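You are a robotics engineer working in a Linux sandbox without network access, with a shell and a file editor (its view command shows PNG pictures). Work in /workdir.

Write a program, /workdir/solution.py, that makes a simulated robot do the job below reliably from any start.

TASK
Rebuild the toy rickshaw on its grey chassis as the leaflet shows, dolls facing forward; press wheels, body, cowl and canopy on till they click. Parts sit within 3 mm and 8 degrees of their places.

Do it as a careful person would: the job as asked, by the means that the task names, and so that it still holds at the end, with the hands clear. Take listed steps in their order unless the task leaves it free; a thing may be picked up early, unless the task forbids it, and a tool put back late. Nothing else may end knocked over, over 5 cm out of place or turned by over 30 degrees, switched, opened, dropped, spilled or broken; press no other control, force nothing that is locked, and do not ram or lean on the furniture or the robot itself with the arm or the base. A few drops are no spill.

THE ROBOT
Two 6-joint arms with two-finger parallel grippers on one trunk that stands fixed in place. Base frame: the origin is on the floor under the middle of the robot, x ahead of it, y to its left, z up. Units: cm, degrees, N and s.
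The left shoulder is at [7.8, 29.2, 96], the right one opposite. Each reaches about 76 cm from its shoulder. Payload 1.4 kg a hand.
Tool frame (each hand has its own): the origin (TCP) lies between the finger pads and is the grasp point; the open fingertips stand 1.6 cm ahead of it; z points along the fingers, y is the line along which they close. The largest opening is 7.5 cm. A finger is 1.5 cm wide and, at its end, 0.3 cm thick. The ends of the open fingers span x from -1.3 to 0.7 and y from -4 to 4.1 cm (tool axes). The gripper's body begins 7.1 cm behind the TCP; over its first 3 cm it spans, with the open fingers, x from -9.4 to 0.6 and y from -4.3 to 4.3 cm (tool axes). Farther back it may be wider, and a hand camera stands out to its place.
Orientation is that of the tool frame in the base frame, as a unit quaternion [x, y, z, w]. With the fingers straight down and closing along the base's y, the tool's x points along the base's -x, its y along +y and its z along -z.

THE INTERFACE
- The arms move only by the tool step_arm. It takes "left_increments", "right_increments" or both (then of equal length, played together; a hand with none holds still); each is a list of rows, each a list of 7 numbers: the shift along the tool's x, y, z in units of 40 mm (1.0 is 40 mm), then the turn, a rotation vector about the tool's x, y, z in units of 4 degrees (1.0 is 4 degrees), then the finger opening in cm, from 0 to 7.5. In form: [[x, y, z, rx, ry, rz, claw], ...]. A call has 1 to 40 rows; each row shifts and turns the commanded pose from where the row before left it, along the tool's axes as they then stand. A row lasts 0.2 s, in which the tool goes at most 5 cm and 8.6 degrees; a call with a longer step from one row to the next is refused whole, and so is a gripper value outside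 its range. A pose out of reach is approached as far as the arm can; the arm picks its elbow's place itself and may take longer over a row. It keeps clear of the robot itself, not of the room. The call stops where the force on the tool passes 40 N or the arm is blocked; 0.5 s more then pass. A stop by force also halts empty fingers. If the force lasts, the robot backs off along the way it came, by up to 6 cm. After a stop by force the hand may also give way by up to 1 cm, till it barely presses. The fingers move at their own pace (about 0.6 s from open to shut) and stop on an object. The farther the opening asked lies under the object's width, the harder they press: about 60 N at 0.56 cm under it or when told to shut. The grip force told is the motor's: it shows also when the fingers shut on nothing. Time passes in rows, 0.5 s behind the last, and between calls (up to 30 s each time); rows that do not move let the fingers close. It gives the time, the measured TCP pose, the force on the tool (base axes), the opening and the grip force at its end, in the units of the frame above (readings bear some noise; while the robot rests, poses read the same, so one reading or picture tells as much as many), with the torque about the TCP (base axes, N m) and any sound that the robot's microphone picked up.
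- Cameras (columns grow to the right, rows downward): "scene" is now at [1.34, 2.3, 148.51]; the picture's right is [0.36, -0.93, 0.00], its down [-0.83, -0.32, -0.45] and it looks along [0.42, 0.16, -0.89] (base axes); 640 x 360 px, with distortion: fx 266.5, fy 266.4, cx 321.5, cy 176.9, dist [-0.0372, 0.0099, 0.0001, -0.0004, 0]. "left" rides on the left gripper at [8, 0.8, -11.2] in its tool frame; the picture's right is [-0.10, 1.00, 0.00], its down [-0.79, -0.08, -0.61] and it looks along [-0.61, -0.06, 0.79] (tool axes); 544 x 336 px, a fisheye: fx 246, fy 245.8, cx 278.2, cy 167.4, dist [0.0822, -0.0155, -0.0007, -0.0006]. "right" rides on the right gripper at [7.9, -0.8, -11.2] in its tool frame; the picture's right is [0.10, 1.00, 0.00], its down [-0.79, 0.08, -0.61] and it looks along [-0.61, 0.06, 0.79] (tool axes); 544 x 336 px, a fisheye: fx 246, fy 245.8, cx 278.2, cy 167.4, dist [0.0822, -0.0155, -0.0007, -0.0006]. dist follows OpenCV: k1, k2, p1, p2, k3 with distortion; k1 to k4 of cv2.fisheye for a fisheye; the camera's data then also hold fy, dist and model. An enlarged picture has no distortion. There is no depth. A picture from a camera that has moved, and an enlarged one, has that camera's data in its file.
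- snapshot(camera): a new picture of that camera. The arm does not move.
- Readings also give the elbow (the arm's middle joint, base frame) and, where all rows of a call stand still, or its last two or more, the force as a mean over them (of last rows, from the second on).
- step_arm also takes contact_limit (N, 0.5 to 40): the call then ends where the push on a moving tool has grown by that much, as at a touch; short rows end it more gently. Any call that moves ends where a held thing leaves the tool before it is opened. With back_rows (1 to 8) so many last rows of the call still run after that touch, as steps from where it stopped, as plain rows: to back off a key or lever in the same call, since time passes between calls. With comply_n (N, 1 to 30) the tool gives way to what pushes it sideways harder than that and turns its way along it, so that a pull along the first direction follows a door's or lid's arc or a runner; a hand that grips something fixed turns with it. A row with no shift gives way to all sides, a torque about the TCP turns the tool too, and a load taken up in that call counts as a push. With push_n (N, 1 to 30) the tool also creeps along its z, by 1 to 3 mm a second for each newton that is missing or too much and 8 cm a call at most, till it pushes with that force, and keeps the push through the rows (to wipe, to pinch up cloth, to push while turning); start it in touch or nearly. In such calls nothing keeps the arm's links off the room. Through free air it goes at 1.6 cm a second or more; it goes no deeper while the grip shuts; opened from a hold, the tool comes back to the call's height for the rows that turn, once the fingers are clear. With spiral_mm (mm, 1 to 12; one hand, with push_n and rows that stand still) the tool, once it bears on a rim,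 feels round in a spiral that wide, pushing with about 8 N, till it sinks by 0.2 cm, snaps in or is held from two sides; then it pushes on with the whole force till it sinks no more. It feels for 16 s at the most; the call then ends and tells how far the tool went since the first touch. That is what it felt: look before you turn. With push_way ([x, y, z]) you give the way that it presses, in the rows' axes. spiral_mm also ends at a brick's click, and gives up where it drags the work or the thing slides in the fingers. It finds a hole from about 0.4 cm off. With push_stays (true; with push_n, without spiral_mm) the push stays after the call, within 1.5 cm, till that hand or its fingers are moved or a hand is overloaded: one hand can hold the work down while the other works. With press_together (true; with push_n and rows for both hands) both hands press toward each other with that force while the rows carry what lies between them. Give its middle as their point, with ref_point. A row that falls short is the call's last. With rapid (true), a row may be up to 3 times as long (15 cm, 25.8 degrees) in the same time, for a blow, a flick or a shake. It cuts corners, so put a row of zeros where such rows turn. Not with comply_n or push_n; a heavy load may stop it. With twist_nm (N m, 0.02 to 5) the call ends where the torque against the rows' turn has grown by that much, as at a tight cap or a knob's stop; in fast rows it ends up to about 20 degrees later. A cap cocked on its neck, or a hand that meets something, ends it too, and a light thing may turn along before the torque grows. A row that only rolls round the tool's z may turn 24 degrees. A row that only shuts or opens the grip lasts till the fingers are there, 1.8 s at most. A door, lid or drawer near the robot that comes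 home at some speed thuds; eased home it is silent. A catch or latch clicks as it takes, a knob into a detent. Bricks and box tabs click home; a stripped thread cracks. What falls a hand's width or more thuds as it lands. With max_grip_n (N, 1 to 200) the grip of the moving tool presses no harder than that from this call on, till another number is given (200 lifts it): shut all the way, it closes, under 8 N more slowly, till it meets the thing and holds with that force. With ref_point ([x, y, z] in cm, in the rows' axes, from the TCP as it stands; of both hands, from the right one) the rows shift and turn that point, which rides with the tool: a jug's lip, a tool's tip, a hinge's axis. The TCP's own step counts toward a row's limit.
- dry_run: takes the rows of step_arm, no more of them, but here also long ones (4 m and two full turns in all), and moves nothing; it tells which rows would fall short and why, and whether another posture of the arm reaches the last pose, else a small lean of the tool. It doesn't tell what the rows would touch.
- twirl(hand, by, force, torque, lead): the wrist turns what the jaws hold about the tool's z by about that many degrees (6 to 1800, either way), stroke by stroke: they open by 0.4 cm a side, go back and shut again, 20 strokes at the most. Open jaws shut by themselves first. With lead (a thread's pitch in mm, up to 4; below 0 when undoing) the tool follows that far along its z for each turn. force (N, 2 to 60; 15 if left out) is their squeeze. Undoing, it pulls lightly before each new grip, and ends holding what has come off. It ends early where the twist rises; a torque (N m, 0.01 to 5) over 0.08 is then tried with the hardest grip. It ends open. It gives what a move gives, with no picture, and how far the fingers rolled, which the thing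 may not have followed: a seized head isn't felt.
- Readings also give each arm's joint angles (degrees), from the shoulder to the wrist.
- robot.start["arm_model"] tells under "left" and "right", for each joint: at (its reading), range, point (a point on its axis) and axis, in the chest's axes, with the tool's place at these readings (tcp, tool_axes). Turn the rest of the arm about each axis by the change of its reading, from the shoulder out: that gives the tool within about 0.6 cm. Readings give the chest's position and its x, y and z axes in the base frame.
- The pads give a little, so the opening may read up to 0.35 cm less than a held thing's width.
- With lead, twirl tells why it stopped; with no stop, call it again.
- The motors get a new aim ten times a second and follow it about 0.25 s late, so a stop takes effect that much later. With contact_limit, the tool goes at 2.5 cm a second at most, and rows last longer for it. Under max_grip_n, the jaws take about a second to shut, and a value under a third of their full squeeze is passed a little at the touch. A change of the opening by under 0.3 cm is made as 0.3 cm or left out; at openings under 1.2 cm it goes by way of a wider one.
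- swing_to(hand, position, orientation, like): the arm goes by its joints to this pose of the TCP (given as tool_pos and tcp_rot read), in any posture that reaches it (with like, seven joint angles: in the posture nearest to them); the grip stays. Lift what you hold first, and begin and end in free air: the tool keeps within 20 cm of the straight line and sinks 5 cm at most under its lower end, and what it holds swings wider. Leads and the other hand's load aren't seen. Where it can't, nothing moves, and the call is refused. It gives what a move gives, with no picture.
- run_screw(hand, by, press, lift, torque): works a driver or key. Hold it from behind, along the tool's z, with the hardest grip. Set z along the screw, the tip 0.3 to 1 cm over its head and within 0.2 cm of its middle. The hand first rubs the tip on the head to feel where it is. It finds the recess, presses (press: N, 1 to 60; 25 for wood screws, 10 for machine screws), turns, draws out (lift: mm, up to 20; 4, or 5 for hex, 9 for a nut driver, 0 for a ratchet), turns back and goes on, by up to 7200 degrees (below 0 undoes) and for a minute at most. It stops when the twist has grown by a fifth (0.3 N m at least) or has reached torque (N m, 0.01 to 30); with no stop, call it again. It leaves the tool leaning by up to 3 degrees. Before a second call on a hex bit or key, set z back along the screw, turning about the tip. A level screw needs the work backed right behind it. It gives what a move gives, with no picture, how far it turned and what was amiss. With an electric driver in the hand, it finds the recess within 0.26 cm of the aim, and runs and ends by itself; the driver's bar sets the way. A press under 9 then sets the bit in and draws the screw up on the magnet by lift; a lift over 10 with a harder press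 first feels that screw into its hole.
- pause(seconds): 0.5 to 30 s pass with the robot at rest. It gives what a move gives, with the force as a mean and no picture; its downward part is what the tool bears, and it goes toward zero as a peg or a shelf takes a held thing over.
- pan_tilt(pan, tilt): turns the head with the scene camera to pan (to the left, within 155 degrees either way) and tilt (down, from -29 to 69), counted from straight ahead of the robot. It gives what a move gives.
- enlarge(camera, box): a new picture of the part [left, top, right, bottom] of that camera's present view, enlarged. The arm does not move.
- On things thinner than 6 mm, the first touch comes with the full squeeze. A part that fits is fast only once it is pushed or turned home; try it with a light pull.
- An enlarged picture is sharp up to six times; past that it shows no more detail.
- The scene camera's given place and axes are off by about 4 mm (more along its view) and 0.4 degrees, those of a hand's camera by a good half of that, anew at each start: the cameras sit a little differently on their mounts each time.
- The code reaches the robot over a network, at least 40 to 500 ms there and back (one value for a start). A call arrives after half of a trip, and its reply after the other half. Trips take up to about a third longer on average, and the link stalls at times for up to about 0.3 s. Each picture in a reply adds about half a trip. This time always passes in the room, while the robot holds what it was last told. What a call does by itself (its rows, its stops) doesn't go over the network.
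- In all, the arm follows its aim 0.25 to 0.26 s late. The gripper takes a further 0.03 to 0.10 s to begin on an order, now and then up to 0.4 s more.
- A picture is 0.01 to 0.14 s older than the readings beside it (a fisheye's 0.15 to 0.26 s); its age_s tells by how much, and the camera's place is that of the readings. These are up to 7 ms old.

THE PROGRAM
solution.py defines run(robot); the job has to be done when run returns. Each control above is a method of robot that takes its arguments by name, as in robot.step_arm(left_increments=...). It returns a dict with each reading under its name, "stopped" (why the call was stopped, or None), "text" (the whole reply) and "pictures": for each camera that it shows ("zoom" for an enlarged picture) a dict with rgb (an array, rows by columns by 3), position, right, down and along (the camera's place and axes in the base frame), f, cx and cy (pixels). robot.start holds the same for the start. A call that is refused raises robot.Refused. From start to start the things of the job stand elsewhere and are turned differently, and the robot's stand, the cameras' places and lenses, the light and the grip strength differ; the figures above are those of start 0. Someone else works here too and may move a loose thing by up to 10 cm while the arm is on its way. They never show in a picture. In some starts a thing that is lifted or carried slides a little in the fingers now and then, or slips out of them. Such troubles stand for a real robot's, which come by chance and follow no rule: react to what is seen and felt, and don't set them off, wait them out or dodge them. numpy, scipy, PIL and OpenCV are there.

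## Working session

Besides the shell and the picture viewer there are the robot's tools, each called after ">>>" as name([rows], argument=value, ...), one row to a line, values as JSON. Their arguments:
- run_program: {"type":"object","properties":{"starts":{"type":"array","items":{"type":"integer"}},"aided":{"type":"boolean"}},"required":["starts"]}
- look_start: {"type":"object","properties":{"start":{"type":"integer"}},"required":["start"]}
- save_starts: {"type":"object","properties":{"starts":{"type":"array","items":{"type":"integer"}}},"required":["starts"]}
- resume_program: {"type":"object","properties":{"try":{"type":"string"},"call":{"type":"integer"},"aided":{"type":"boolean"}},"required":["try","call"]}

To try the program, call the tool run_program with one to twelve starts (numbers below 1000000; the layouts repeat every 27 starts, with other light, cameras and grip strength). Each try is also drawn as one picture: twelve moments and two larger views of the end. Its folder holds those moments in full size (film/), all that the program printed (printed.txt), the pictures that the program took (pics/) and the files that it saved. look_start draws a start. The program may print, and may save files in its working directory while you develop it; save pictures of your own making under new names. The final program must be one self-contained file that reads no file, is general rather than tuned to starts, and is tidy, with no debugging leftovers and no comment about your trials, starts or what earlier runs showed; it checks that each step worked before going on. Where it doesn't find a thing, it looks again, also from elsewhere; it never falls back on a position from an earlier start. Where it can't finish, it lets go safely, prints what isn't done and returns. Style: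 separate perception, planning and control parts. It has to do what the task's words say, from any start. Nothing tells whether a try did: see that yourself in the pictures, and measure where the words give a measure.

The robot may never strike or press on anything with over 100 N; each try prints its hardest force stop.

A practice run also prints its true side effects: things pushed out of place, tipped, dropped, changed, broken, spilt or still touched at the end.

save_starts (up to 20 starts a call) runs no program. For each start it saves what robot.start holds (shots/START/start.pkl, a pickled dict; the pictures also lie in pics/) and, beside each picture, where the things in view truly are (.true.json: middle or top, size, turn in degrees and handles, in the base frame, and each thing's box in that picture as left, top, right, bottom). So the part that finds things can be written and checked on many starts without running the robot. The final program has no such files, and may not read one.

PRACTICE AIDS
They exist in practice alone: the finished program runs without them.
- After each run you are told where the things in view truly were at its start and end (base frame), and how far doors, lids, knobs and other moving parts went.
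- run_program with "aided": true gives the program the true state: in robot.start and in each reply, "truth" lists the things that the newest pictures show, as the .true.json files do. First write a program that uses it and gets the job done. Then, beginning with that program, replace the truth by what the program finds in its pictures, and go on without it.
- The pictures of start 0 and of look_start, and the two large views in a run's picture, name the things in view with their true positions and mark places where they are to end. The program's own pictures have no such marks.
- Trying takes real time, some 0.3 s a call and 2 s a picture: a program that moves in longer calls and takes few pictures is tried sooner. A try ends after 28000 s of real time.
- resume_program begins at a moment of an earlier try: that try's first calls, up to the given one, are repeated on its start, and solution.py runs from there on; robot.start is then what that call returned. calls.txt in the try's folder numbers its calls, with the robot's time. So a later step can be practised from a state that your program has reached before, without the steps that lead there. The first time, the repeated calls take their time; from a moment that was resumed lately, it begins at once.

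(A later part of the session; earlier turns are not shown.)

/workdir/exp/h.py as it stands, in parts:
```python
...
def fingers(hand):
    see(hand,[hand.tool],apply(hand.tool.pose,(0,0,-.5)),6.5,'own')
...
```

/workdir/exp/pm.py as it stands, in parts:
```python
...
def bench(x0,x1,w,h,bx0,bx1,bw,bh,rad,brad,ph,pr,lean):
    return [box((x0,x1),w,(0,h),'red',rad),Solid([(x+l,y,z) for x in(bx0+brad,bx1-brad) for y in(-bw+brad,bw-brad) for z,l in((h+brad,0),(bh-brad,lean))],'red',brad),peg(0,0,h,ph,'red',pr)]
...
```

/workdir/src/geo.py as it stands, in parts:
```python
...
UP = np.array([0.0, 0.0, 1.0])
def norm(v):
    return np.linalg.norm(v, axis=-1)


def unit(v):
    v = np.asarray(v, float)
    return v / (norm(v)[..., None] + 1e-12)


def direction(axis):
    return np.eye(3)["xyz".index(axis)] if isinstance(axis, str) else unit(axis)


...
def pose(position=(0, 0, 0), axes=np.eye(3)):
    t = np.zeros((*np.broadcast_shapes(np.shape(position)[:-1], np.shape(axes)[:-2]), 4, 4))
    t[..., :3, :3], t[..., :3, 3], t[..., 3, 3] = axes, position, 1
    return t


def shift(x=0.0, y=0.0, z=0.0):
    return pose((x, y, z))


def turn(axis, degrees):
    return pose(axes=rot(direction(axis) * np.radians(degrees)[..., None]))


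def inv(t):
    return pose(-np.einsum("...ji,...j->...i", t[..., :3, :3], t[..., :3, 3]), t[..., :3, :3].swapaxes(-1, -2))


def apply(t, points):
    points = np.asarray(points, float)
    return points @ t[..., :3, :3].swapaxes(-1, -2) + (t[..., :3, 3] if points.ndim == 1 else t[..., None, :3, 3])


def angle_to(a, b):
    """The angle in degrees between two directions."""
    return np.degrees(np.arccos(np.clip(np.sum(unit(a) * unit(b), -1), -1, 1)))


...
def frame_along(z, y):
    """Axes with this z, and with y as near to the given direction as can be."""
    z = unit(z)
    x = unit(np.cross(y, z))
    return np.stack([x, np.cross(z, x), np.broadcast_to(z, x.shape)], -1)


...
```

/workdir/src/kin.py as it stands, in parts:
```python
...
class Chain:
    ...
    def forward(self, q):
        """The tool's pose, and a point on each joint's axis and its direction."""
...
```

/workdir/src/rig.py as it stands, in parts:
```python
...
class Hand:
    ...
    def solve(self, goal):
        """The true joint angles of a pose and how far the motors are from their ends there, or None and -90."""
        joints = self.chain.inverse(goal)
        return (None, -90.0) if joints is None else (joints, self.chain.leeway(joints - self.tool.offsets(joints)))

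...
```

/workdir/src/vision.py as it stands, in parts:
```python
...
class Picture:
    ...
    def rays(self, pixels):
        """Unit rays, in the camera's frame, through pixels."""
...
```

```bash
cd /workdir && cat > src/shapes.py <<'E'
import functools
import numpy as np
from scipy.spatial import ConvexHull
from geo import *

COLOURS = dict(
    table=(195, 190, 180), paper=(200, 195, 180), grey=(110, 108, 108), black=(32, 32, 32), finger=(38, 38, 38), hole=(10, 10, 10),
    steel=(120, 120, 120), lead=(75, 73, 73), red=(150, 35, 32), brown=(88, 48, 28), orange=(205, 110, 25),
    blue=(42, 65, 135), strap=(165, 155, 130), green=(40, 100, 40), pink=(160, 75, 95), skin=(160, 105, 60),
    hair=(38, 32, 28), yellow=(170, 130, 15), lamp=(150, 145, 125), wood=(140, 105, 60), hub=(105, 105, 105))


class Solid:
    """A convex piece of one colour: the hull of some points, swollen by a rounding radius."""

    def __init__(self, points, colour, radius=0.0, trust=1.0):
        self.points, self.colour, self.radius, self.trust = np.asarray(points, float), colour, radius, trust

    def moved(self, t):
        return Solid(apply(t, self.points), self.colour, self.radius, self.trust)


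def box(x, y, z, colour, radius=0.0, trust=1.0):
    spans = [(-s, s) if np.isscalar(s) else sorted(s) for s in (x, y, z)]
    x, y, z = [(low + radius, high - radius) for low, high in spans]
    return Solid([(a, b, c) for a in x for b in y for c in z], colour, radius, trust)


def slab(outline, y, colour, radius=0.0, trust=1.0):
    """An outline in the x-z plane, drawn out along y."""
    return Solid([(a, b, c) for a, c in outline for b in ((-y, y) if np.isscalar(y) else y)], colour, radius, trust)


def lathe(profile, colour, at=(0, 0, 0), axis="z", sides=20, trust=1.0):
    """A profile of (radius, height) pairs, turned about an axis."""
    angles = np.arange(sides) * 2 * np.pi / sides
    swell = 1 + (1 - np.cos(np.pi / sides)) * 0.6
    points = np.array([(r * swell * np.cos(a), r * swell * np.sin(a), h) for r, h in profile for a in angles])
    order = dict(x=[2, 0, 1], y=[1, 2, 0], z=[0, 1, 2])[axis]
    return Solid(points[:, order] + at, colour, trust=trust)


def mirrored(*solids):
    return [*solids, *(s.moved(np.diag([1.0, -1, 1, 1])) for s in solids)]


class Shape:
    """Solids made ready for sight tests (face planes) and for fitting (points along the edges).
    `alike` tells in how many ways it can be turned about z with no change to be seen (0: in any way);
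    `pinches` are (middle, axis, width, cost) of the places where two fingers can hold it."""

    def __init__(self, solids, pinches=(), alike=1, spacing=0.2):
        self.solids, self.pinches, self.alike = solids, pinches, alike
        self.hulls = [ConvexHull(solid.points) for solid in solids]
        planes, starts, rows = [], [], []
        for index, (solid, hull) in enumerate(zip(solids, self.hulls)):
            faces = hull.equations[np.unique(hull.equations.round(4), axis=0, return_index=True)[1]]
            starts.append(sum(map(len, planes)))
            planes.append(faces - [0, 0, 0, solid.radius])
            if solid.trust > 0:
                rows += [(*row, index) for row in self._edge_points(hull, spacing)]
        self.planes, self.starts = np.vstack(planes).astype(np.float32), np.array(starts)
        rows = np.array(rows).reshape(-1, 14)
        self.point, self.tangent, self.face_a, self.face_b = (rows[:, i:i + 3] for i in (0, 3, 6, 9))
        self.length, self.owner = rows[:, 12], rows[:, 13].astype(int)
        self.radius = np.array([s.radius for s in solids])[self.owner]
        self.trust = np.array([s.trust for s in solids])[self.owner]
        self.sharp = (np.sum(self.face_a * self.face_b, 1) < 0.65) & (self.radius < 0.04)
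        self.colours = np.array([COLOURS[s.colour] for s in solids], float)
        for out, along in ((self.face_a, self.face_b), (self.face_b, self.face_a)):
            beyond = self._heights(self.point + 0.06 * out - 0.03 * along)
            same = np.all(self.colours[:, None] == self.colours[self.owner], 2)
            self.sharp &= ~np.any((beyond < 0) & same, 0)
        corners = np.vstack([s.points + s.radius * way for s in solids for way in (*np.eye(3), *-np.eye(3))])
        self.corners = corners[ConvexHull(corners).vertices]
        self.low, self.high = corners.min(0), corners.max(0)
        self.middle, self.reach = (self.low + self.high) / 2, norm(self.high - self.low) / 2

    @staticmethod
    def _edge_points(hull, spacing):
        for face, neighbours in enumerate(hull.neighbors):
            for corner, other in enumerate(neighbours):
                a, b = hull.equations[face, :3], hull.equations[other, :3]
                if other < face or a @ b > 0.9999:
                    continue
                start, end = hull.points[np.delete(hull.simplices[face], corner)]
                length = norm(end - start)
                count = max(1, int(round(length / spacing)))
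                for s in (np.arange(count) + 0.5) / count:
                    yield (*(start + s * (end - start)), *((end - start) / length), *a, *b, length / count)

    def joined(self, other, t):
        return Shape([*self.solids, *(solid.moved(t) for solid in other.solids)], self.pinches)

    def cast(self, origin, rays):
        """Distance along each unit ray to the first solid that it meets (inf if none), and that solid."""
        depth, solid = np.full(len(rays), np.inf), np.zeros(len(rays), int)
        to_middle = self.middle - origin
        along = rays @ to_middle
        near = np.flatnonzero(to_middle @ to_middle - along ** 2 < self.reach ** 2)
        if len(near):
            height = (self.planes[:, :3] @ origin + self.planes[:, 3]).astype(np.float32)[:, None]
            slope = self.planes[:, :3] @ rays[near].T.astype(np.float32)
            slope[slope == 0] = 1e-9
            crossing = -height / slope
            enter = np.maximum.reduceat(np.where(slope < 0, crossing, 0), self.starts)
            leave = np.minimum.reduceat(np.where(slope > 0, crossing, np.inf), self.starts)
            enter[(enter >= leave) | (enter <= 0)] = np.inf
            solid[near] = enter.argmin(0)
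            depth[near] = enter.min(0)
        return depth, solid

    def _heights(self, points):
        return np.maximum.reduceat(self.planes[:, :3] @ points.T.astype(np.float32) + self.planes[:, 3:], self.starts)

    def gap(self, t, spheres, most=2.0):
        """For each set of spheres (x, y, z, radius), at least how far it is from the shape at pose `t`."""
        points, radii = (spheres[..., :3] - t[:3, 3]) @ t[:3, :3], spheres[..., 3]
        gaps = norm(np.maximum(np.abs(points - self.middle) - (self.high - self.middle), 0)) - radii
        near = gaps < most
        if near.any():
            exact = self._heights(points[near]).min(0) - radii[near]
            gaps[near] = np.where(gaps[near] > -radii[near], np.maximum(gaps[near], exact), exact)
        return np.minimum(gaps.min(-1), most)

    @functools.cached_property
    def skin(self):
        """Some points of the surface, as spheres."""
        points = np.vstack([self.point[::1 + len(self.point) // 110], self.corners[::1 + len(self.corners) // 40]])
        return np.column_stack([points, np.zeros(len(points))])

    @functools.cached_property
    def balance(self):
        """The centre of its weight."""
        return np.average([s.points.mean(0) for s in self.solids], 0, [hull.volume for hull in self.hulls])

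    def steadiness(self, down):
        """By how many degrees it can be tipped, lying with this direction down, before it falls."""
        points = (self.corners - self.balance) @ frame_along(down, (0.1, 1, 0.2))
        height = points[:, 2].max()
        feet = points[points[:, 2] > height - 0.04, :2]
        return np.degrees(np.arctan2(-ConvexHull(feet, qhull_options="QJ").equations[:, 2].max(), height)) if len(feet) > 2 else 0.0

    @functools.cached_property
    def rests(self):
        """The poses in which it can lie over the origin on the plane z = 0, each with its steadiness."""
        downs = [-UP, UP, (1, 0, 0), (-1, 0, 0)] if self.alike == 0 else [-UP, *ConvexHull(self.corners).equations[:, :3]]
        found = []
        for steadiness, down in sorted(((self.steadiness(down), down) for down in map(unit, downs)), key=lambda e: -e[0]):
            lying = self.alike == 0 and down[2] == 0
            if (steadiness > (2 if down[2] < -0.99 else 9) or lying) and all(angle_to(down, -t[2, :3]) > 12 for t, _ in found):
                t = pose(axes=frame_along(-down, (0, 1, 0) if abs(down[1]) < 0.8 else UP).T)
                found.append((shift(*-apply(t, self.middle)[:2], (self.corners @ down).max()) @ t, max(steadiness, 8 * lying)))
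        return found
E
cat > src/parts.py <<'E'
import functools
from shapes import *


def peg(x, y, low, top, colour):
    return lathe([(0.3, low), (0.3, top - 0.17), (0.18, top)], colour, (x, y, 0), sides=12)


def stub(x, inner, outer):
    return lathe([(0.28, inner), (0.28, outer - 0.15), (0.18, outer)], "steel", (x, 0, 0.65), "y", 12, 0.3)


def arch(x, z, inner, outer, y, colour):
    angles = np.radians(np.linspace(25, 155, 7))
    return [slab([(x + r * np.cos(a), z + r * np.sin(a)) for a in pair for r in (inner, outer)], y, colour)
            for pair in zip(angles, angles[1:])]


def ball(radius, height, colour):
    return lathe([(radius * np.cos(a), height + radius * np.sin(a)) for a in np.radians(np.linspace(-75, 88, 12))],
                 colour)


def across(height, width, cost):
    """Pinches from all sides of something round."""
    return [((0, 0, height), (np.cos(a), np.sin(a), 0), width, cost) for a in np.radians(range(0, 180, 30))]


CHASSIS = Shape([
    box((0, 12.9), 2.5, (0, 1.2), "grey", 0.03), box((12.9, 15.48), 0.36, (0.15, 1.17), "black"),
    box((-0.24, 0), 2.38, (0.2, 0.8), "black"), box((8.6, 9.2), 0.82, (1.2, 1.83), "grey"),
    *mirrored(stub(2.9, 2.5, 3.3), stub(14.7, 0.36, 1.2), peg(3.5, 1.3, 1.2, 2, "grey"), peg(12, 1.3, 1.2, 2, "grey"))],
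    [((x, 0, 0.6), "y", 5.0, abs(x - 7.5) / 4) for x in (1.0, 4.8, 6.0, 7.2, 8.6, 10.2, 11.6)])
WHEEL = Shape([lathe([(1.55, 0), (1.7, 0.15), (1.7, 0.85), (1.55, 1.0)], "black", sides=32),
               lathe([(1.1, 0.9), (1.1, 1.01)], "hub", sides=24), lathe([(0.4, 1.0), (0.4, 1.1)], "hub", trust=0)],
              across(0.55, 3.4, 0), alike=0)
BODY = Shape([
    box((-3.5, 3.6), 2.54, (0, 0.97), "black"), box((-3.5, -3.11), 2.54, (0.97, 3.2), "black"),
    box((3.21, 3.6), 2.54, (0.97, 2.4), "black"), box((-3.76, -3.5), 2.8, (2.44, 2.74), "black"),
    box(0.15, 0.8, (0.97, 1.45), "black"), box((-3.53, -3.5), 1.04, (1.02, 1.8), "yellow"),
    *mirrored(slab([(-3.5, 0.97), (-3.5, 3.2), (0.88, 3.2), (1.47, 2.0), (1.47, 0.97)], (2.15, 2.54), "black"),
              slab([(1.47, 0.97), (1.47, 1.33), (3.21, 2.4), (3.6, 2.4), (3.6, 0.97)], (2.15, 2.54), "black"),
              box((-3.5, 0.7), (2.54, 2.8), (2.44, 2.74), "black"), *arch(-0.62, -0.45, 1.95, 2.2, (2.54, 3.75), "black"),
              box((-3.56, -3.5), (1.43, 2.27), (1.13, 2.03), "red"))],
    [((-0.3, 0, 2.55), "y", 5.6, 0), ((2.7, 0, 0.9), "y", 5.08, 2), ((3.4, 0, 1.8), "x", 0.39, 3),
     ((-3.2, 1.9, 1.6), "z", 3.2, 4), ((-3.2, -1.9, 1.6), "z", 3.2, 4)])
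COWL = Shape([
    box((-1.3, 1.085), 2.5, (0, 2.65), "black"), lathe([(0.28, 2.63), (0.28, 2.655)], "hole", (-0.7, 0, 0), sides=12),
    *mirrored(lathe([(0.42, 1.085), (0.34, 1.22), (0.13, 1.28)], "lamp", (0, 2.01, 1.92), "x", 12)),
    slab([(1.085, 1.7), (2.4, 1.75), (2.4, 1.5), (1.085, 1.45)], 1.61, "orange"),
    slab([(2.4, 1.75), (3.4, 1.5), (3.4, 1.25), (2.4, 1.5)], 1.61, "orange"),
    slab([(3.4, 1.5), (4.1, 1.15), (4.0, 0.95), (3.4, 1.25)], 1.61, "orange")],
    [((0, 0, 1.6), "y", 5.0, 0), ((-0.1, 0, 2.25), "x", 2.385, 2), *(((-0.1, y, 1.32), "z", 2.65, 2) for y in (-1.7, 0, 1.7))])
SEAT = Shape([box((-1.2, 1.17), 1.49, (0, 1.98), "brown", 0.08), box((-1.48, -1.1), 1.49, (0.96, 3.2), "brown", 0.12),
              peg(0, 0, 1.98, 2.76, "brown")],
             [((-0.1, 0, 1.4), "y", 2.98, 0), ((-0.15, 0, 1.5), "x", 2.65, 1), ((-1.29, 0, 2.7), "x", 0.38, 3)])
BENCH = Shape([box((-1.75, 1.15), 2.05, (0, 1.1), "red", 0.12), box((-1.75, -1.05), 2.05, (0.9, 4.0), "red", 0.2),
               peg(0, 0, 1.1, 1.88, "red")],
              [((-1.4, 0, 3.2), "y", 4.1, 0), ((-0.4, 0, 0.6), "y", 4.1, 0.5), ((-1.4, 0, 3.2), "x", 0.7, 0.5),
               ((0, 1.3, 0.55), "z", 1.1, 2), ((0, -1.3, 0.55), "z", 1.1, 2)])
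HANDLEBAR = Shape([lathe([(0.14, -0.8), (0.23, -0.65), (0.23, 0)], "steel", sides=12, trust=0.5),
                   lathe([(0.5, 0), (0.5, 1.2)], "lead"), box(0.35, 1.7, (1.2, 1.9), "lead", 0.1)],
                  [((0, 0, 1.55), "y", 3.4, 0.5), ((0, 0, 1.6), "x", 0.7, 1), ((0, 0, 0.65), "x", 1.0, 0),
                   ((0, 0, 0.55), "y", 1.0, 1.5), ((0, 1.25, 1.55), "z", 0.7, 3), ((0, -1.25, 1.55), "z", 0.7, 3)], alike=2)
DOLLS = {colour: Shape([lathe([(0.9, 0), (0.9, 1.6), (0.82, 2.1), (0.6, 2.45), (0.3, 2.65)], colour), ball(0.83, 3.22, "hair")],
                       [*across(1.3, 1.8, 0), *across(0.55, 1.8, 1)], alike=0) for colour in ("green", "pink")}
QUARTER = np.radians(np.linspace(0, 90, 5))


def roof_rib(x, top):
    return [(x, side * y, z) for side in (-1, 1)
            for y, z in [(2.85, 4.4), *zip(2.05 + 0.8 * np.cos(QUARTER), top - 0.8 + 0.8 * np.sin(QUARTER))]]


CANOPY = Shape([
    Solid([*(p for a in QUARTER for p in roof_rib(-5.6 - np.cos(a), 5.25 + 0.5 * np.sin(a))), *roof_rib(5.6, 5.75),
           *roof_rib(6.6, 5.45)], "orange"),
    box((-6.6, -6.4), 2.85, (0, 4.4), "orange"), box((6.0, 6.5), 2.44, (0, 0.6), "orange"),
    box((-2.68, -1.12), 0.4, (5.75, 6.4), "orange"), box((-6.62, -6.6), 1.41, (2.28, 3.76), "black"),
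    *mirrored(box((-6.6, -2.4), (2.65, 2.85), (0, 4.4), "orange"), box((6.0, 6.5), (2.04, 2.44), (0, 4.4), "orange"))],
    [((-1.0, 0, 4.65), "y", 5.7, 0), ((-4.0, 0, 4.0), "y", 5.7, 0.5), ((2.5, 0, 4.65), "y", 5.7, 2),
     ((-5.3, 1.7, 2.87), "z", 5.75, 3), ((-5.3, -1.7, 2.87), "z", 5.75, 3)])
SUITCASE = Shape([box(1.9, 1.28, (0, 1.57), "blue", 0.12), box((1.24, 1.58), 1.31, (0, 1.6), "strap"),
                  box((-1.58, -1.24), 1.31, (0, 1.6), "strap")],
                 [((0, 0, 0.85), "y", 2.56, 0), ((0, 0, 0.85), "x", 3.8, 0.3), ((0, 0, 0.785), "z", 1.57, 1)], alike=2)
BLOCK = Shape([box(0.9, 0.9, (0, 1.2), "wood")], alike=4)
LEAFLET = Shape([slab([(-9.65, 0), (9.65, 0), (0, 26.5)], 21, "paper")], spacing=1.0)
TRAY_FLOOR = 0.4
TRAY = Shape([box(15.4, 10.9, (0, TRAY_FLOOR), "table", trust=0), *mirrored(box(15.5, (10.6, 11), (0, 1.5), "table")),
              box((15.1, 15.5), 11, (0, 1.5), "table"), box((-15.5, -15.1), 11, (0, 1.5), "table")], alike=2, spacing=1.0)

FINGER_SECTIONS = [  # z; then x and the inner and outer y of the front edge; then those of the back edge
    (1.52, 0.5, 0, 0.05, -0.25, 0.05, 0.1), (1.3, 0.65, 0, 0.25, -0.54, 0, 0.27), (0, 0.68, 0, 0.44, -1.7, 0, 0.49),
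    (-1.5, 0.66, 0, 0.73, -3.06, 0.08, 0.76), (-3, 0.67, 0.16, 1.34, -4.39, 0.17, 1.41),
    (-4.5, 0.66, 0.21, 1.97, -6.18, 0.32, 1.66), (-6.2, 0.66, 0.43, 2.58, -9.14, 0.3, 1.5)]


@functools.lru_cache(maxsize=64)
def gripper(width):
    """The hand at an opening, in the tool frame."""
    rings = [[(xf, width / 2 + a, z), (xf, width / 2 + b, z), (xb, width / 2 + c, z), (xb, width / 2 + d, z)]
             for z, xf, a, b, xb, c, d in FINGER_SECTIONS]
    pieces = [Solid(a + b, "finger", trust=float(a[0][2] > -2)) for a, b in zip(rings, rings[1:])]
    return Shape([*mirrored(*pieces), box((-9.4, 0.7), 5.5, (-10, -6.2), "finger", trust=0)], spacing=0.3)
E
python - <<'E'
import sys,time; sys.path.insert(0,'/workdir/src')
t=time.time()
from parts import *
print(time.time()-t)
np.set_printoptions(precision=2,suppress=True)
V=CHASSIS
def ws(x,side,inner): return shift(x,side*inner,.65)@turn('x',-90*side)
L=dict(ch=CHASSIS,wh=WHEEL,bo=BODY,co=COWL,se=SEAT,be=BENCH,hb=HANDLEBAR,do=DOLLS['pink'],ca=CANOPY,su=SUITCASE)
for i,a in enumerate([(2.9,1,2.55),(2.9,-1,2.55),(14.7,1,.4),(14.7,-1,.4)]):
    V=V.joined(WHEEL,ws(*a)); L[f'v{i+1}']=V
for n,s in L.items():
    t=time.time(); r=s.rests; print(n,len(s.planes),len(s.point),round(time.time()-t,2),s.balance,[(-T[2,:3].round(2),round(st)) for T,st in r])
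E
```

```text
0.4394855499267578
ch 232 1308 0.01 [6.64 0.   0.62] [(array([-0., -0., -1.]), 76), (array([-0., -0.,  1.]), 47)]
wh 146 488 0.0 [-0.    0.    0.52] [(array([-0., -0., -1.]), 71), (array([-0., -0.,  1.]), 35), (array([-1., -0., -0.]), 11), (array([ 1., -0., -0.]), 11)]
bo 160 2016 0.01 [-0.16 -0.    1.02] [(array([-0., -0., -1.]), 68), (array([-0., -0.,  1.]), 25), (array([ 1., -0., -0.]), 15), (array([-0.99, -0.  , -0.11]), 11), (array([-0.,  1., -0.]), 10), (array([-0., -1., -0.]), 10)]
co 90 622 0.01 [0.08 0.   1.34] [(array([-1., -0., -0.]), 43), (array([-0.02, -0.  ,  1.  ]), 37), (array([-0., -0., -1.]), 37), (array([-0.,  1., -0.]), 22), (array([-0., -1., -0.]), 22)]
se 38 320 0.01 [-0.09  0.    1.08] [(array([-0., -0., -1.]), 43), (array([ 0.,  1., -0.]), 34), (array([-0., -1., -0.]), 34), (array([ 1., -0., -0.]), 33), (array([ 0.65, -0.  ,  0.76]), 16), (array([-0.96, -0.  , -0.27]), 16)]
be 38 360 0.01 [-0.57  0.    1.04] [(array([-0., -0., -1.]), 46), (array([ 0.79, -0.  ,  0.62]), 40), (array([-1., -0., -0.]), 38), (array([-0.,  1., -0.]), 24), (array([-0., -1., -0.]), 24)]
hb 54 324 0.01 [-0.    0.    0.94] [(array([-0., -0.,  1.]), 15), (array([-1. , -0.1, -0. ]), 9), (array([ 1. , -0.1, -0. ]), 9), (array([-0., -0., -1.]), 5)]
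do 304 860 0.0 [-0.    0.    2.19] [(array([-0., -0., -1.]), 22), (array([ 1., -0., -0.]), 8), (array([-1., -0., -0.]), 8)]
ca 107 2142 0.01 [-2.72 -0.    4.68] [(array([-0., -0., -1.]), 31), (array([-0.2 , -0.  ,  0.98]), 13)]
su 18 332 0.01 [-0.    0.    0.79] [(array([-0., -0., -1.]), 59), (array([-0., -0.,  1.]), 58), (array([-0.,  1., -0.]), 31), (array([-0., -1., -0.]), 31), (array([-1., -0., -0.]), 19), (array([ 1., -0., -0.]), 19)]
v1 378 1796 0.02 [6.24 0.33 0.62] [(array([-0.  , -0.2 , -0.98]), 34), (array([-0.  , -0.08,  1.  ]), 33), (array([ 0.12,  0.99, -0.  ]), 15)]
v2 524 2284 0.03 [5.91 0.   0.63] [(array([ 0.1, -0. , -1. ]), 62), (array([0.04, 0.  , 1.  ]), 59), (array([ 0.12, -0.99, -0.  ]), 13), (array([ 0.12,  0.99, -0.  ]), 13)]
v3 670 2772 0.04 [6.69 0.08 0.63] [(array([-0., -0., -1.]), 53), (array([-0., -0.,  1.]), 52), (array([ 0.12,  0.99, -0.  ]), 14), (array([ 0.12, -0.99, -0.  ]), 13)]
v4 816 3260 0.04 [7.34 0.   0.63] [(array([-0., -0., -1.]), 57), (array([-0., -0.,  1.]), 57), (array([ 0.12, -0.99, -0.  ]), 13), (array([ 0.12,  0.99, -0.  ]), 13)]
```

```bash
cd /workdir && cat > src/plan.py <<'E'
import functools
from collections import namedtuple
import numpy as np
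from scipy.spatial.distance import cdist
from geo import *
from parts import *


def _hand_spheres():
    """Spheres (x, y, z, radius) in the tool frame that stand for the shut hand, and how each moves as it opens."""
    sections, rows = np.array(FINGER_SECTIONS)[::-1], []
    for z in (1.48, 1.25, 0.95, 0.6, 0.2, -0.25, -0.8, -1.4, -2.1, -2.9, -3.8, -4.8, -5.9):
        xf, a, b, xb, c, d = (np.interp(z, sections[:, 0], column) for column in sections.T[1:])
        for s in np.linspace(0, 1, 4 if z > 0.9 else 6):
            inner, outer = a + s * (c - a), b + s * (d - b)
            radius = (outer - inner) / 2
            x = xf - 0.7 * radius + s * (xb - xf + 1.4 * radius)
            rows += [(x, side * (inner + radius), z, radius - 0.03 * min(z, 0), side / 2) for side in (-1, 1)]
    rows += [(x, y, -7.9, 1.9, 0) for x in np.linspace(-8.2, -0.5, 4) for y in np.linspace(-4.2, 4.2, 5)]
    rows += [(x, 0, -12.2, 1.5, 0) for x in (0, 2, 4, 6)]
    rows = np.array([*rows, (8.75, 0, -12.2, 3.0, 0), (-4.4, 0, -12.5, 4.0, 0), (-4.4, 0, -17, 5.0, 0)])
    return rows[:, :4], np.outer(rows[:, 4], (0, 1, 0, 0))


HAND, OPENING = _hand_spheres()


def moved(t, spheres):
    points = apply(t, spheres[..., :3])
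    return np.concatenate([points, np.broadcast_to(spheres[..., 3:], (*points.shape[:-1], 1))], -1)


def hand_spheres(tools, width):
    return moved(tools, HAND + np.multiply.outer(width, OPENING))


def arm_spheres(hand, tools, joints, width, load=None):
    """Spheres in the room for an arm with its hand and the spheres that ride in it."""
    axes = hand.chain.forward(joints)[1]
    links = np.stack([axes[..., a, :] + s * (axes[..., a + 1, :] - axes[..., a, :])
                      for a in (1, 2) for s in (0.25, 0.5, 0.75, 1)], -2)
    links = np.concatenate([links, np.full_like(links[..., :1], 5.5)], -1)
    return np.concatenate([hand_spheres(tools, width), links, *([] if load is None else [moved(tools, load)])], -2)


def lowest(spheres):
    return (spheres[..., 2] - spheres[..., 3]).min(-1)


def gap_between(spheres, others):
    """The gap between each of some sets of spheres and one other set."""
    flat = spheres.reshape(-1, 4)
    gaps = np.full(len(flat), 9.0)
    low, high = others[:, :3].min(0) - 13, others[:, :3].max(0) + 13
    near = np.all((flat[:, :3] > low) & (flat[:, :3] < high), 1)
    gaps[near] = (cdist(flat[near, :3], others[:, :3]) - others[:, 3]).min(1) - flat[near, 3]
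    return gaps.reshape(spheres.shape[:-1]).min(-1)


def penalty(room, ample, least):
    """The cost of having so much room: none if it is ample, endless under the least."""
    return np.where(room < least, np.inf, 4 * np.clip((ample - room) / (ample - least), 0, 1) ** 2)


def reach_cost(hand, tools, *others):
    """How awkward it is for a hand to reach tool poses, and with each the poses that go with it."""
    return penalty(np.min([hand.solve(t)[1] for t in (tools, *others)], 0), 20, 3)


class Room:
    """What a hand has to keep clear of, as things stand now; with `alone`, the other arm is thought away."""

    def __init__(self, hand, ignore=(), alone=False):
        rig, mate = hand.rig, hand.rig.other(hand)
        self.hand, self.level = hand, rig.level
        self.placed = [(thing.shape, thing.pose) for thing in rig.things if thing.found and thing not in ignore
                       and thing.holder is not hand and not (alone and thing.holder)]
        self.mate = None if alone else arm_spheres(mate, mate.tool.pose, mate.joints, mate.width)
        self.load = hand.load_spheres()

    def gaps(self, tools, width, load=None, table=True):
        """The least clearance of the arm at each pose, up to 2 cm."""
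        spheres = arm_spheres(self.hand, tools, self.hand.solve(tools)[0], width, load)
        flat = spheres[..., :3].reshape(-1, 3)
        low, high = flat.min(0), flat.max(0)
        gaps = [shape.gap(t, spheres) for shape, t in self.placed
                if norm(apply(t, shape.middle) - np.clip(apply(t, shape.middle), low, high)) < shape.reach + 7]
        gaps.append(np.minimum(lowest(spheres) - self.level + (0 if table else 0.7), 2))
        return np.min(gaps if self.mate is None else [*gaps, gap_between(spheres, self.mate)], 0)

    def crowding(self, costs, tools, widths):
        """Adds to the finite costs of grasping at tool poses what the nearness of things costs."""
        costs, open_ = costs.copy(), np.flatnonzero(np.isfinite(costs))
        if len(open_):
            costs[open_] += penalty(self.gaps(tools[open_], widths[open_], table=False), 0.7, 0.02)
        return costs

    def route(self, goal, width, margin=1.5):
        """Poses that lead clear of everything to `goal`, or None."""
        hand = self.hand
        start, (end, leeway) = hand.joints, hand.solve(goal)
        if leeway < 0:
            return None
        ends = hand.chain.pose(np.array([start, end]))
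        tight = self.gaps(ends, width, self.load)
        for vias in self._detours(start, end):
            corners = [start, *vias, end]
            poses = hand.chain.pose(np.vstack([np.linspace(a, b, 2 + int(np.abs(b - a) @ [1, 1, 0.8, 0.5, 0.4, 0.3] / 3))[1:]
                                               for a, b in zip(corners, corners[1:])]))
            needs = np.minimum(margin, np.min(tight - 0.1 + 0.2 * cdist(poses[:, :3, 3], ends[:, :3, 3]), 1))
            if all(np.all(self.gaps(poses[part], width, self.load) >= needs[part]) for part in (slice(0, None, 6), slice(None))):
                return [*poses[:-1], goal]
        return None

    def _raised(self, joints, height):
        """Joint angles with the tool higher up, and nearer to the shoulder where it has to be."""
        t = self.hand.chain.pose(joints)
        inward = unit((self.hand.chain.base - t[:3, 3]) * [1, 1, 0])
        found, leeway = self.hand.solve(pose(np.outer([0, 2, 5, 9, 14], inward) + height * UP) @ t)
        return found[np.argmax(leeway > 1)] if leeway.max() > 1 else joints

    def _detours(self, start, end):
        yield []
        for height in (3, 7, 14):
            first, last = self._raised(start, height), self._raised(end, height)
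            yield from ([first], [last], [first, last])
        random = np.random.default_rng(0)
        for _ in range(40):
            first, last = self._raised(start, random.uniform(2, 14)), self._raised(end, random.uniform(2, 14))
            middle = first + (last - first) * random.uniform(0, 1, 6) + random.normal(0, 1, 6) * [12, 0, 0, 0, 10, 20]
            middle = self._raised(middle + [0, -random.uniform(0, 30), 0, 0, 0, 0], random.uniform(0, 8))
            if self.hand.chain.leeway(middle) > 2:
                yield [first, middle, last]


Grasps = namedtuple("Grasps", "pose width cost")  # tool poses in a thing's frame, with what belongs to each
SPARE = 1.0  # by how much the fingers open wider than what they take


@functools.lru_cache(maxsize=32)
def grasps_of(shape):
    """Every way to close the fingers on a shape's pinches without touching it elsewhere."""
    poses, widths, costs = [], [], []
    for middle, axis, width, cost in shape.pinches:
        for sign in (1, -1):
            closing = sign * direction(axis)
            first = pose(middle, frame_along(-UP if abs(closing[2]) < 0.5 else (1, 0, 0), closing))
            for depth, shallowness in ((0.45, 1.0), (0.9, 0.3), (1.35, 0.0)):
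                poses += list(first @ turn("y", np.arange(0, 360, 15)) @ shift(0.3 * depth - 0.15, 0, depth - 1.52))
                widths += [width] * 24
                costs += [cost + shallowness] * 24
    poses, widths, costs = np.array(poses), np.array(widths), np.array(costs)
    free = shape.gap(np.eye(4), hand_spheres(poses, widths + 0.4)) > 0.05
    return Grasps(poses[free], widths[free], costs[free])


def lean(tools):
    """By how many degrees tools point away from straight down."""
    return angle_to(tools[..., :3, 2], -UP)


Step = namedtuple("Step", "kind hand grasp width place")


class Ways:
    """Finds the cheapest chain of takes, puts and handovers that ends in a grasp fit for a purpose.
    `purpose(hand, grasps)` gives each grasp's cost for it. A state is a hand together with a grasp."""

    PUT, PASS = 6.0, 16.0

    def __init__(self, rig, thing, purpose, hands, spots):
        self.rig, self.thing, self.hands, self.spots = rig, thing, hands, spots
        self.spin, self.holder = thing.free_spin(), thing.holder
        poses, widths, costs = grasps_of(thing.shape)
        poses = self.spin @ poses
        if self.holder:
            poses, widths, costs = np.r_[poses, [inv(thing.local)]], np.r_[widths, self.holder.width + 0.09], np.r_[costs, np.inf]
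        self.grasps, self.count = Grasps(poses, widths, costs), len(poses)
        self.grip_costs = np.concatenate([costs + thing.misses(hand, poses) for hand in hands])
        self.end_costs = np.concatenate([purpose(hand, self.grasps) for hand in hands])
        self.rooms = [Room(hand, thing.members, alone=True) for hand in hands]
        self.places, self.place_costs, self.visits = np.zeros((0, 4, 4)), np.zeros(0), np.zeros((0, len(self.grip_costs)))
        self.passes, self.checked = None, set()
        if self.holder:
            self.start = np.full(len(self.grip_costs), np.inf)
            self.start[(hands.index(self.holder) + 1) * self.count - 1] = 0
        else:
            self.start = self._crowded(thing.pose, self._visits(thing.pose[None], thing.pose, thing.support)[0]) + self.grip_costs

    def next_step(self):
        """What to do now; None if there is no way."""
        for widen, good_enough in ((None, self.PUT + 3), (self._add_places, self.PASS + 12), (self._add_passes, np.inf)):
            if widen:
                widen()
            cost, states, vias = self._cheapest()
            while cost < good_enough and not self._confirm(states, vias):
                cost, states, vias = self._cheapest()
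            if cost < good_enough:
                self.cost, self.plan = cost, (states, vias)
                if not self.holder or not vias:
                    return self._step("keep" if self.holder else "take", states[0])
                if vias[0] >= 0:
                    return self._step("put", states[0], self.places[vias[0]])
                return self._step("pass", states[1], self._meeting(*states[:2]))
        return None

    def _step(self, kind, state, place=None):
        hand, grasp = divmod(state, self.count)
        return Step(kind, self.hands[hand], self.grasps.pose[grasp], self.grasps.width[grasp], place)

    def _visits(self, places, rest, support):
        """The cost of each state with the thing at places where it lies as it does at `rest`, above `support`."""
        tools = rest @ self.grasps.pose
        clear = np.flatnonzero(lowest(hand_spheres(tools, self.grasps.width + SPARE)) > support + 0.04)
        costs = np.full((len(places), len(self.hands), self.count), np.inf)
        tools = places[:, None] @ self.grasps.pose[clear]
        for index, hand in enumerate(self.hands):
            costs[:, index, clear] = reach_cost(hand, tools, tools @ shift(z=-3), shift(z=2.5) @ tools) + (lean(tools) / 40) ** 2
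        return costs.reshape(len(places), -1)

    def _crowded(self, place, costs):
        return np.concatenate([room.crowding(part, place @ self.grasps.pose, self.grasps.width + SPARE)
                               for room, part in zip(self.rooms, costs.reshape(len(self.hands), -1))])

    def _add_places(self):
        spots = self.spots()
        for rest, steadiness in self.thing.shape.rests:
            if steadiness >= 8 and len(spots):
                rest = rest @ inv(self.spin)
                places = (pose(spots)[:, None] @ turn("z", np.arange(0, 360, 20)) @ rest).reshape(-1, 4, 4)
                self.places = np.r_[self.places, places]
                self.place_costs = np.r_[self.place_costs, np.full(len(places), self.PUT + penalty(steadiness, 25, 8))]
                self.visits = np.r_[self.visits, self._visits(places, rest, 0)]

    def _add_passes(self):
        if len(self.hands) == 2:
            along = self.grasps.pose[:, :3, 2]
            self.passes = np.where(along @ along.T < 0.3, self.PASS, np.inf).astype(np.float32)

    def _cheapest(self):
        """The cost, the states, and between them the places (-1 for a handover) of the best way, as far as known."""
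        costs, trail, best, everyone = self.start, [], (np.inf, [], []), np.arange(len(self.start))
        for _ in range(4):
            states, vias = [int(np.argmin(costs + self.end_costs))], []
            if (costs + self.end_costs)[states[0]] < best[0]:
                cost = (costs + self.end_costs)[states[0]]
                for before, via in trail[::-1]:
                    states, vias = [int(before[states[0]]), *states], [int(via[states[0]]), *vias]
                best = cost, states, vias
            if not len(self.places) or costs.min() + self.PUT >= best[0]:
                break
            putting = self.visits + costs
            taking = self.visits + (putting.min(1) + self.place_costs)[:, None]
            via = taking.argmin(0)
            before, reached = putting.argmin(1)[via], taking[via, everyone]
            for giver in range(0 if self.passes is None else 2):
                giving = np.flatnonzero(np.isfinite(costs[giver * self.count:][:self.count]))
                if len(giving):
                    passing = self.passes[giving] + costs[giver * self.count + giving, None]
                    better = np.flatnonzero(passing.min(0) < reached[(1 - giver) * self.count:][:self.count])
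                    takers = (1 - giver) * self.count + better
                    reached[takers], via[takers] = passing.min(0)[better], -1
                    before[takers] = giver * self.count + giving[passing.argmin(0)[better]]
            costs = reached + self.grip_costs
            trail.append((before, via))
        return best

    def _confirm(self, states, vias):
        """Looks closer at the first leg that was only thought to be free; tells whether all of them were known."""
        for giver, taker, via in zip(states, states[1:], vias):
            first, second = giver % self.count, taker % self.count
            if via >= 0 and via not in self.checked:
                self.checked.add(via)
                self.visits[via] = self._crowded(self.places[via], self.visits[via])
                return False
            for grasp in (first, second) if via < 0 else ():
                if (grasp,) not in self.checked:
                    self.checked.add((grasp,))
                    open_ = np.flatnonzero(np.isfinite(self.passes[grasp]))
                    poses, widths, _ = self.grasps
                    gaps = gripper(round(widths[grasp] + 0.4, 1)).gap(poses[grasp], hand_spheres(poses[open_], widths[open_] + 0.5))
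                    self.passes[grasp, open_] = self.passes[open_, grasp] = self.PASS + 2 * penalty(gaps, 0.9, 0.15)
                    return False
            if via < 0 and self._meeting(giver, taker) is None:
                self.passes[first, second] = np.inf
                return False
        return True

    def _meeting(self, *states):
        middle = pose(self.thing.shape.middle)
        sides = [(step.hand, inv(middle) @ step.grasp, step.width + SPARE) for step in (self._step(None, s) for s in states)]
        found = meeting(self.rig, *sides, 180, self.thing.shape.reach)
        return None if found is None else found[1] @ inv(middle)


def meeting(rig, first, second, slant, reach):
    """A place over the table where two hands can work on one thing, and its cost. Each side is a hand, its tool's
    pose in the frame that is sought, and its opening. That frame's z slants by so many degrees at most."""
    random, count = np.random.default_rng(0), 12000
    turns = turn("z", random.uniform(0, 360, count))
    turns = turns @ turn("x", np.degrees(np.arccos(random.uniform(np.cos(np.radians(slant)), 1, count))))
    turns = turns @ turn("z", random.uniform(0, 360, count))
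    offsets = random.uniform((-4, -10, 3), (12, 10, 24), (count, 3))
    frames = pose(rig.bench[:3, 3] + offsets) @ turns
    costs = offsets[:, 2] / 4 + norm(offsets[:, :2]) / 8 + 2 * (angle_to(frames[:, :3, 2], UP) / slant) ** 2
    for hand, tool, _ in (first, second):
        frames, costs = frames[np.isfinite(costs)], costs[np.isfinite(costs)]
        costs = costs + 2 * penalty(np.min([hand.solve(frames @ tool @ shift(z=z))[1] for z in (0, -4)], 0), 25, 7)
    order = np.argsort(costs)[:min(120, np.isfinite(costs).sum())]
    ball = np.array([[0, 0, 0, reach]])
    for batch in (order[start:start + 15] for start in range(0, len(order), 15)):
        gaps = [Room(hand, alone=True).gaps(frames[batch] @ tool, width, moved(inv(tool), ball)) for hand, tool, width in (first, second)]
        for index in batch[np.min(gaps, 0) > 1.8]:
            arms = [arm_spheres(hand, frames[index] @ tool, hand.solve(frames[index] @ tool)[0], width)
                    for hand, tool, width in (first, second)]
            if min(gap_between(a[a[:, 3] > 1.4], b) for a, b in (arms, arms[::-1])) > 0.8:
                return costs[index], frames[index]
    return None


@functools.lru_cache(maxsize=1)
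def _sights():
    """Directions of sight, and for each the axes of a tool whose camera looks that way past the fingers."""
    downward = [(azimuth, dip) for dip in (12, 24, 36, 50, 65, 85) for azimuth in range(0, 360, 15 if dip < 60 else 40)]
    sights = np.array([turn("z", azimuth) @ turn("y", 90 + dip) for azimuth, dip in downward])
    tools = (sights[:, None] @ turn("z", np.arange(0, 360, 24)) @ turn("y", 21)).reshape(-1, 4, 4)
    return np.repeat(sights[:, :3, 2], 15, 0), tools[:, :3, :3]


def viewpoints(hand, point, wish, distances):
    """Free poses of the tool from which its camera sees a point, the best first.
    `wish(directions)` tells what each direction of sight costs; farther distances cost more."""
    sights, axes = _sights()
    tools = pose(point - np.multiply.outer(distances, sights) - axes @ hand.camera.local[:3, 3], axes)
    joints, leeway = hand.solve(tools)
    costs = wish(sights) + penalty(leeway, 15, 3) + np.abs(joints - hand.joints) @ [1, 1, 0.7, 0.5, 0.5, 0.3] / 80
    costs, tools = (costs + 1.5 * np.arange(len(distances))[:, None]).ravel(), tools.reshape(-1, 4, 4)
    order, room = np.argsort(costs)[:min(900, np.isfinite(costs).sum())], Room(hand)
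    for batch in (order[start:start + 30] for start in range(0, len(order), 30)):
        yield from tools[batch[room.gaps(tools[batch], hand.width, room.load) > 1.5]]
E
```

```text
(no output)
```

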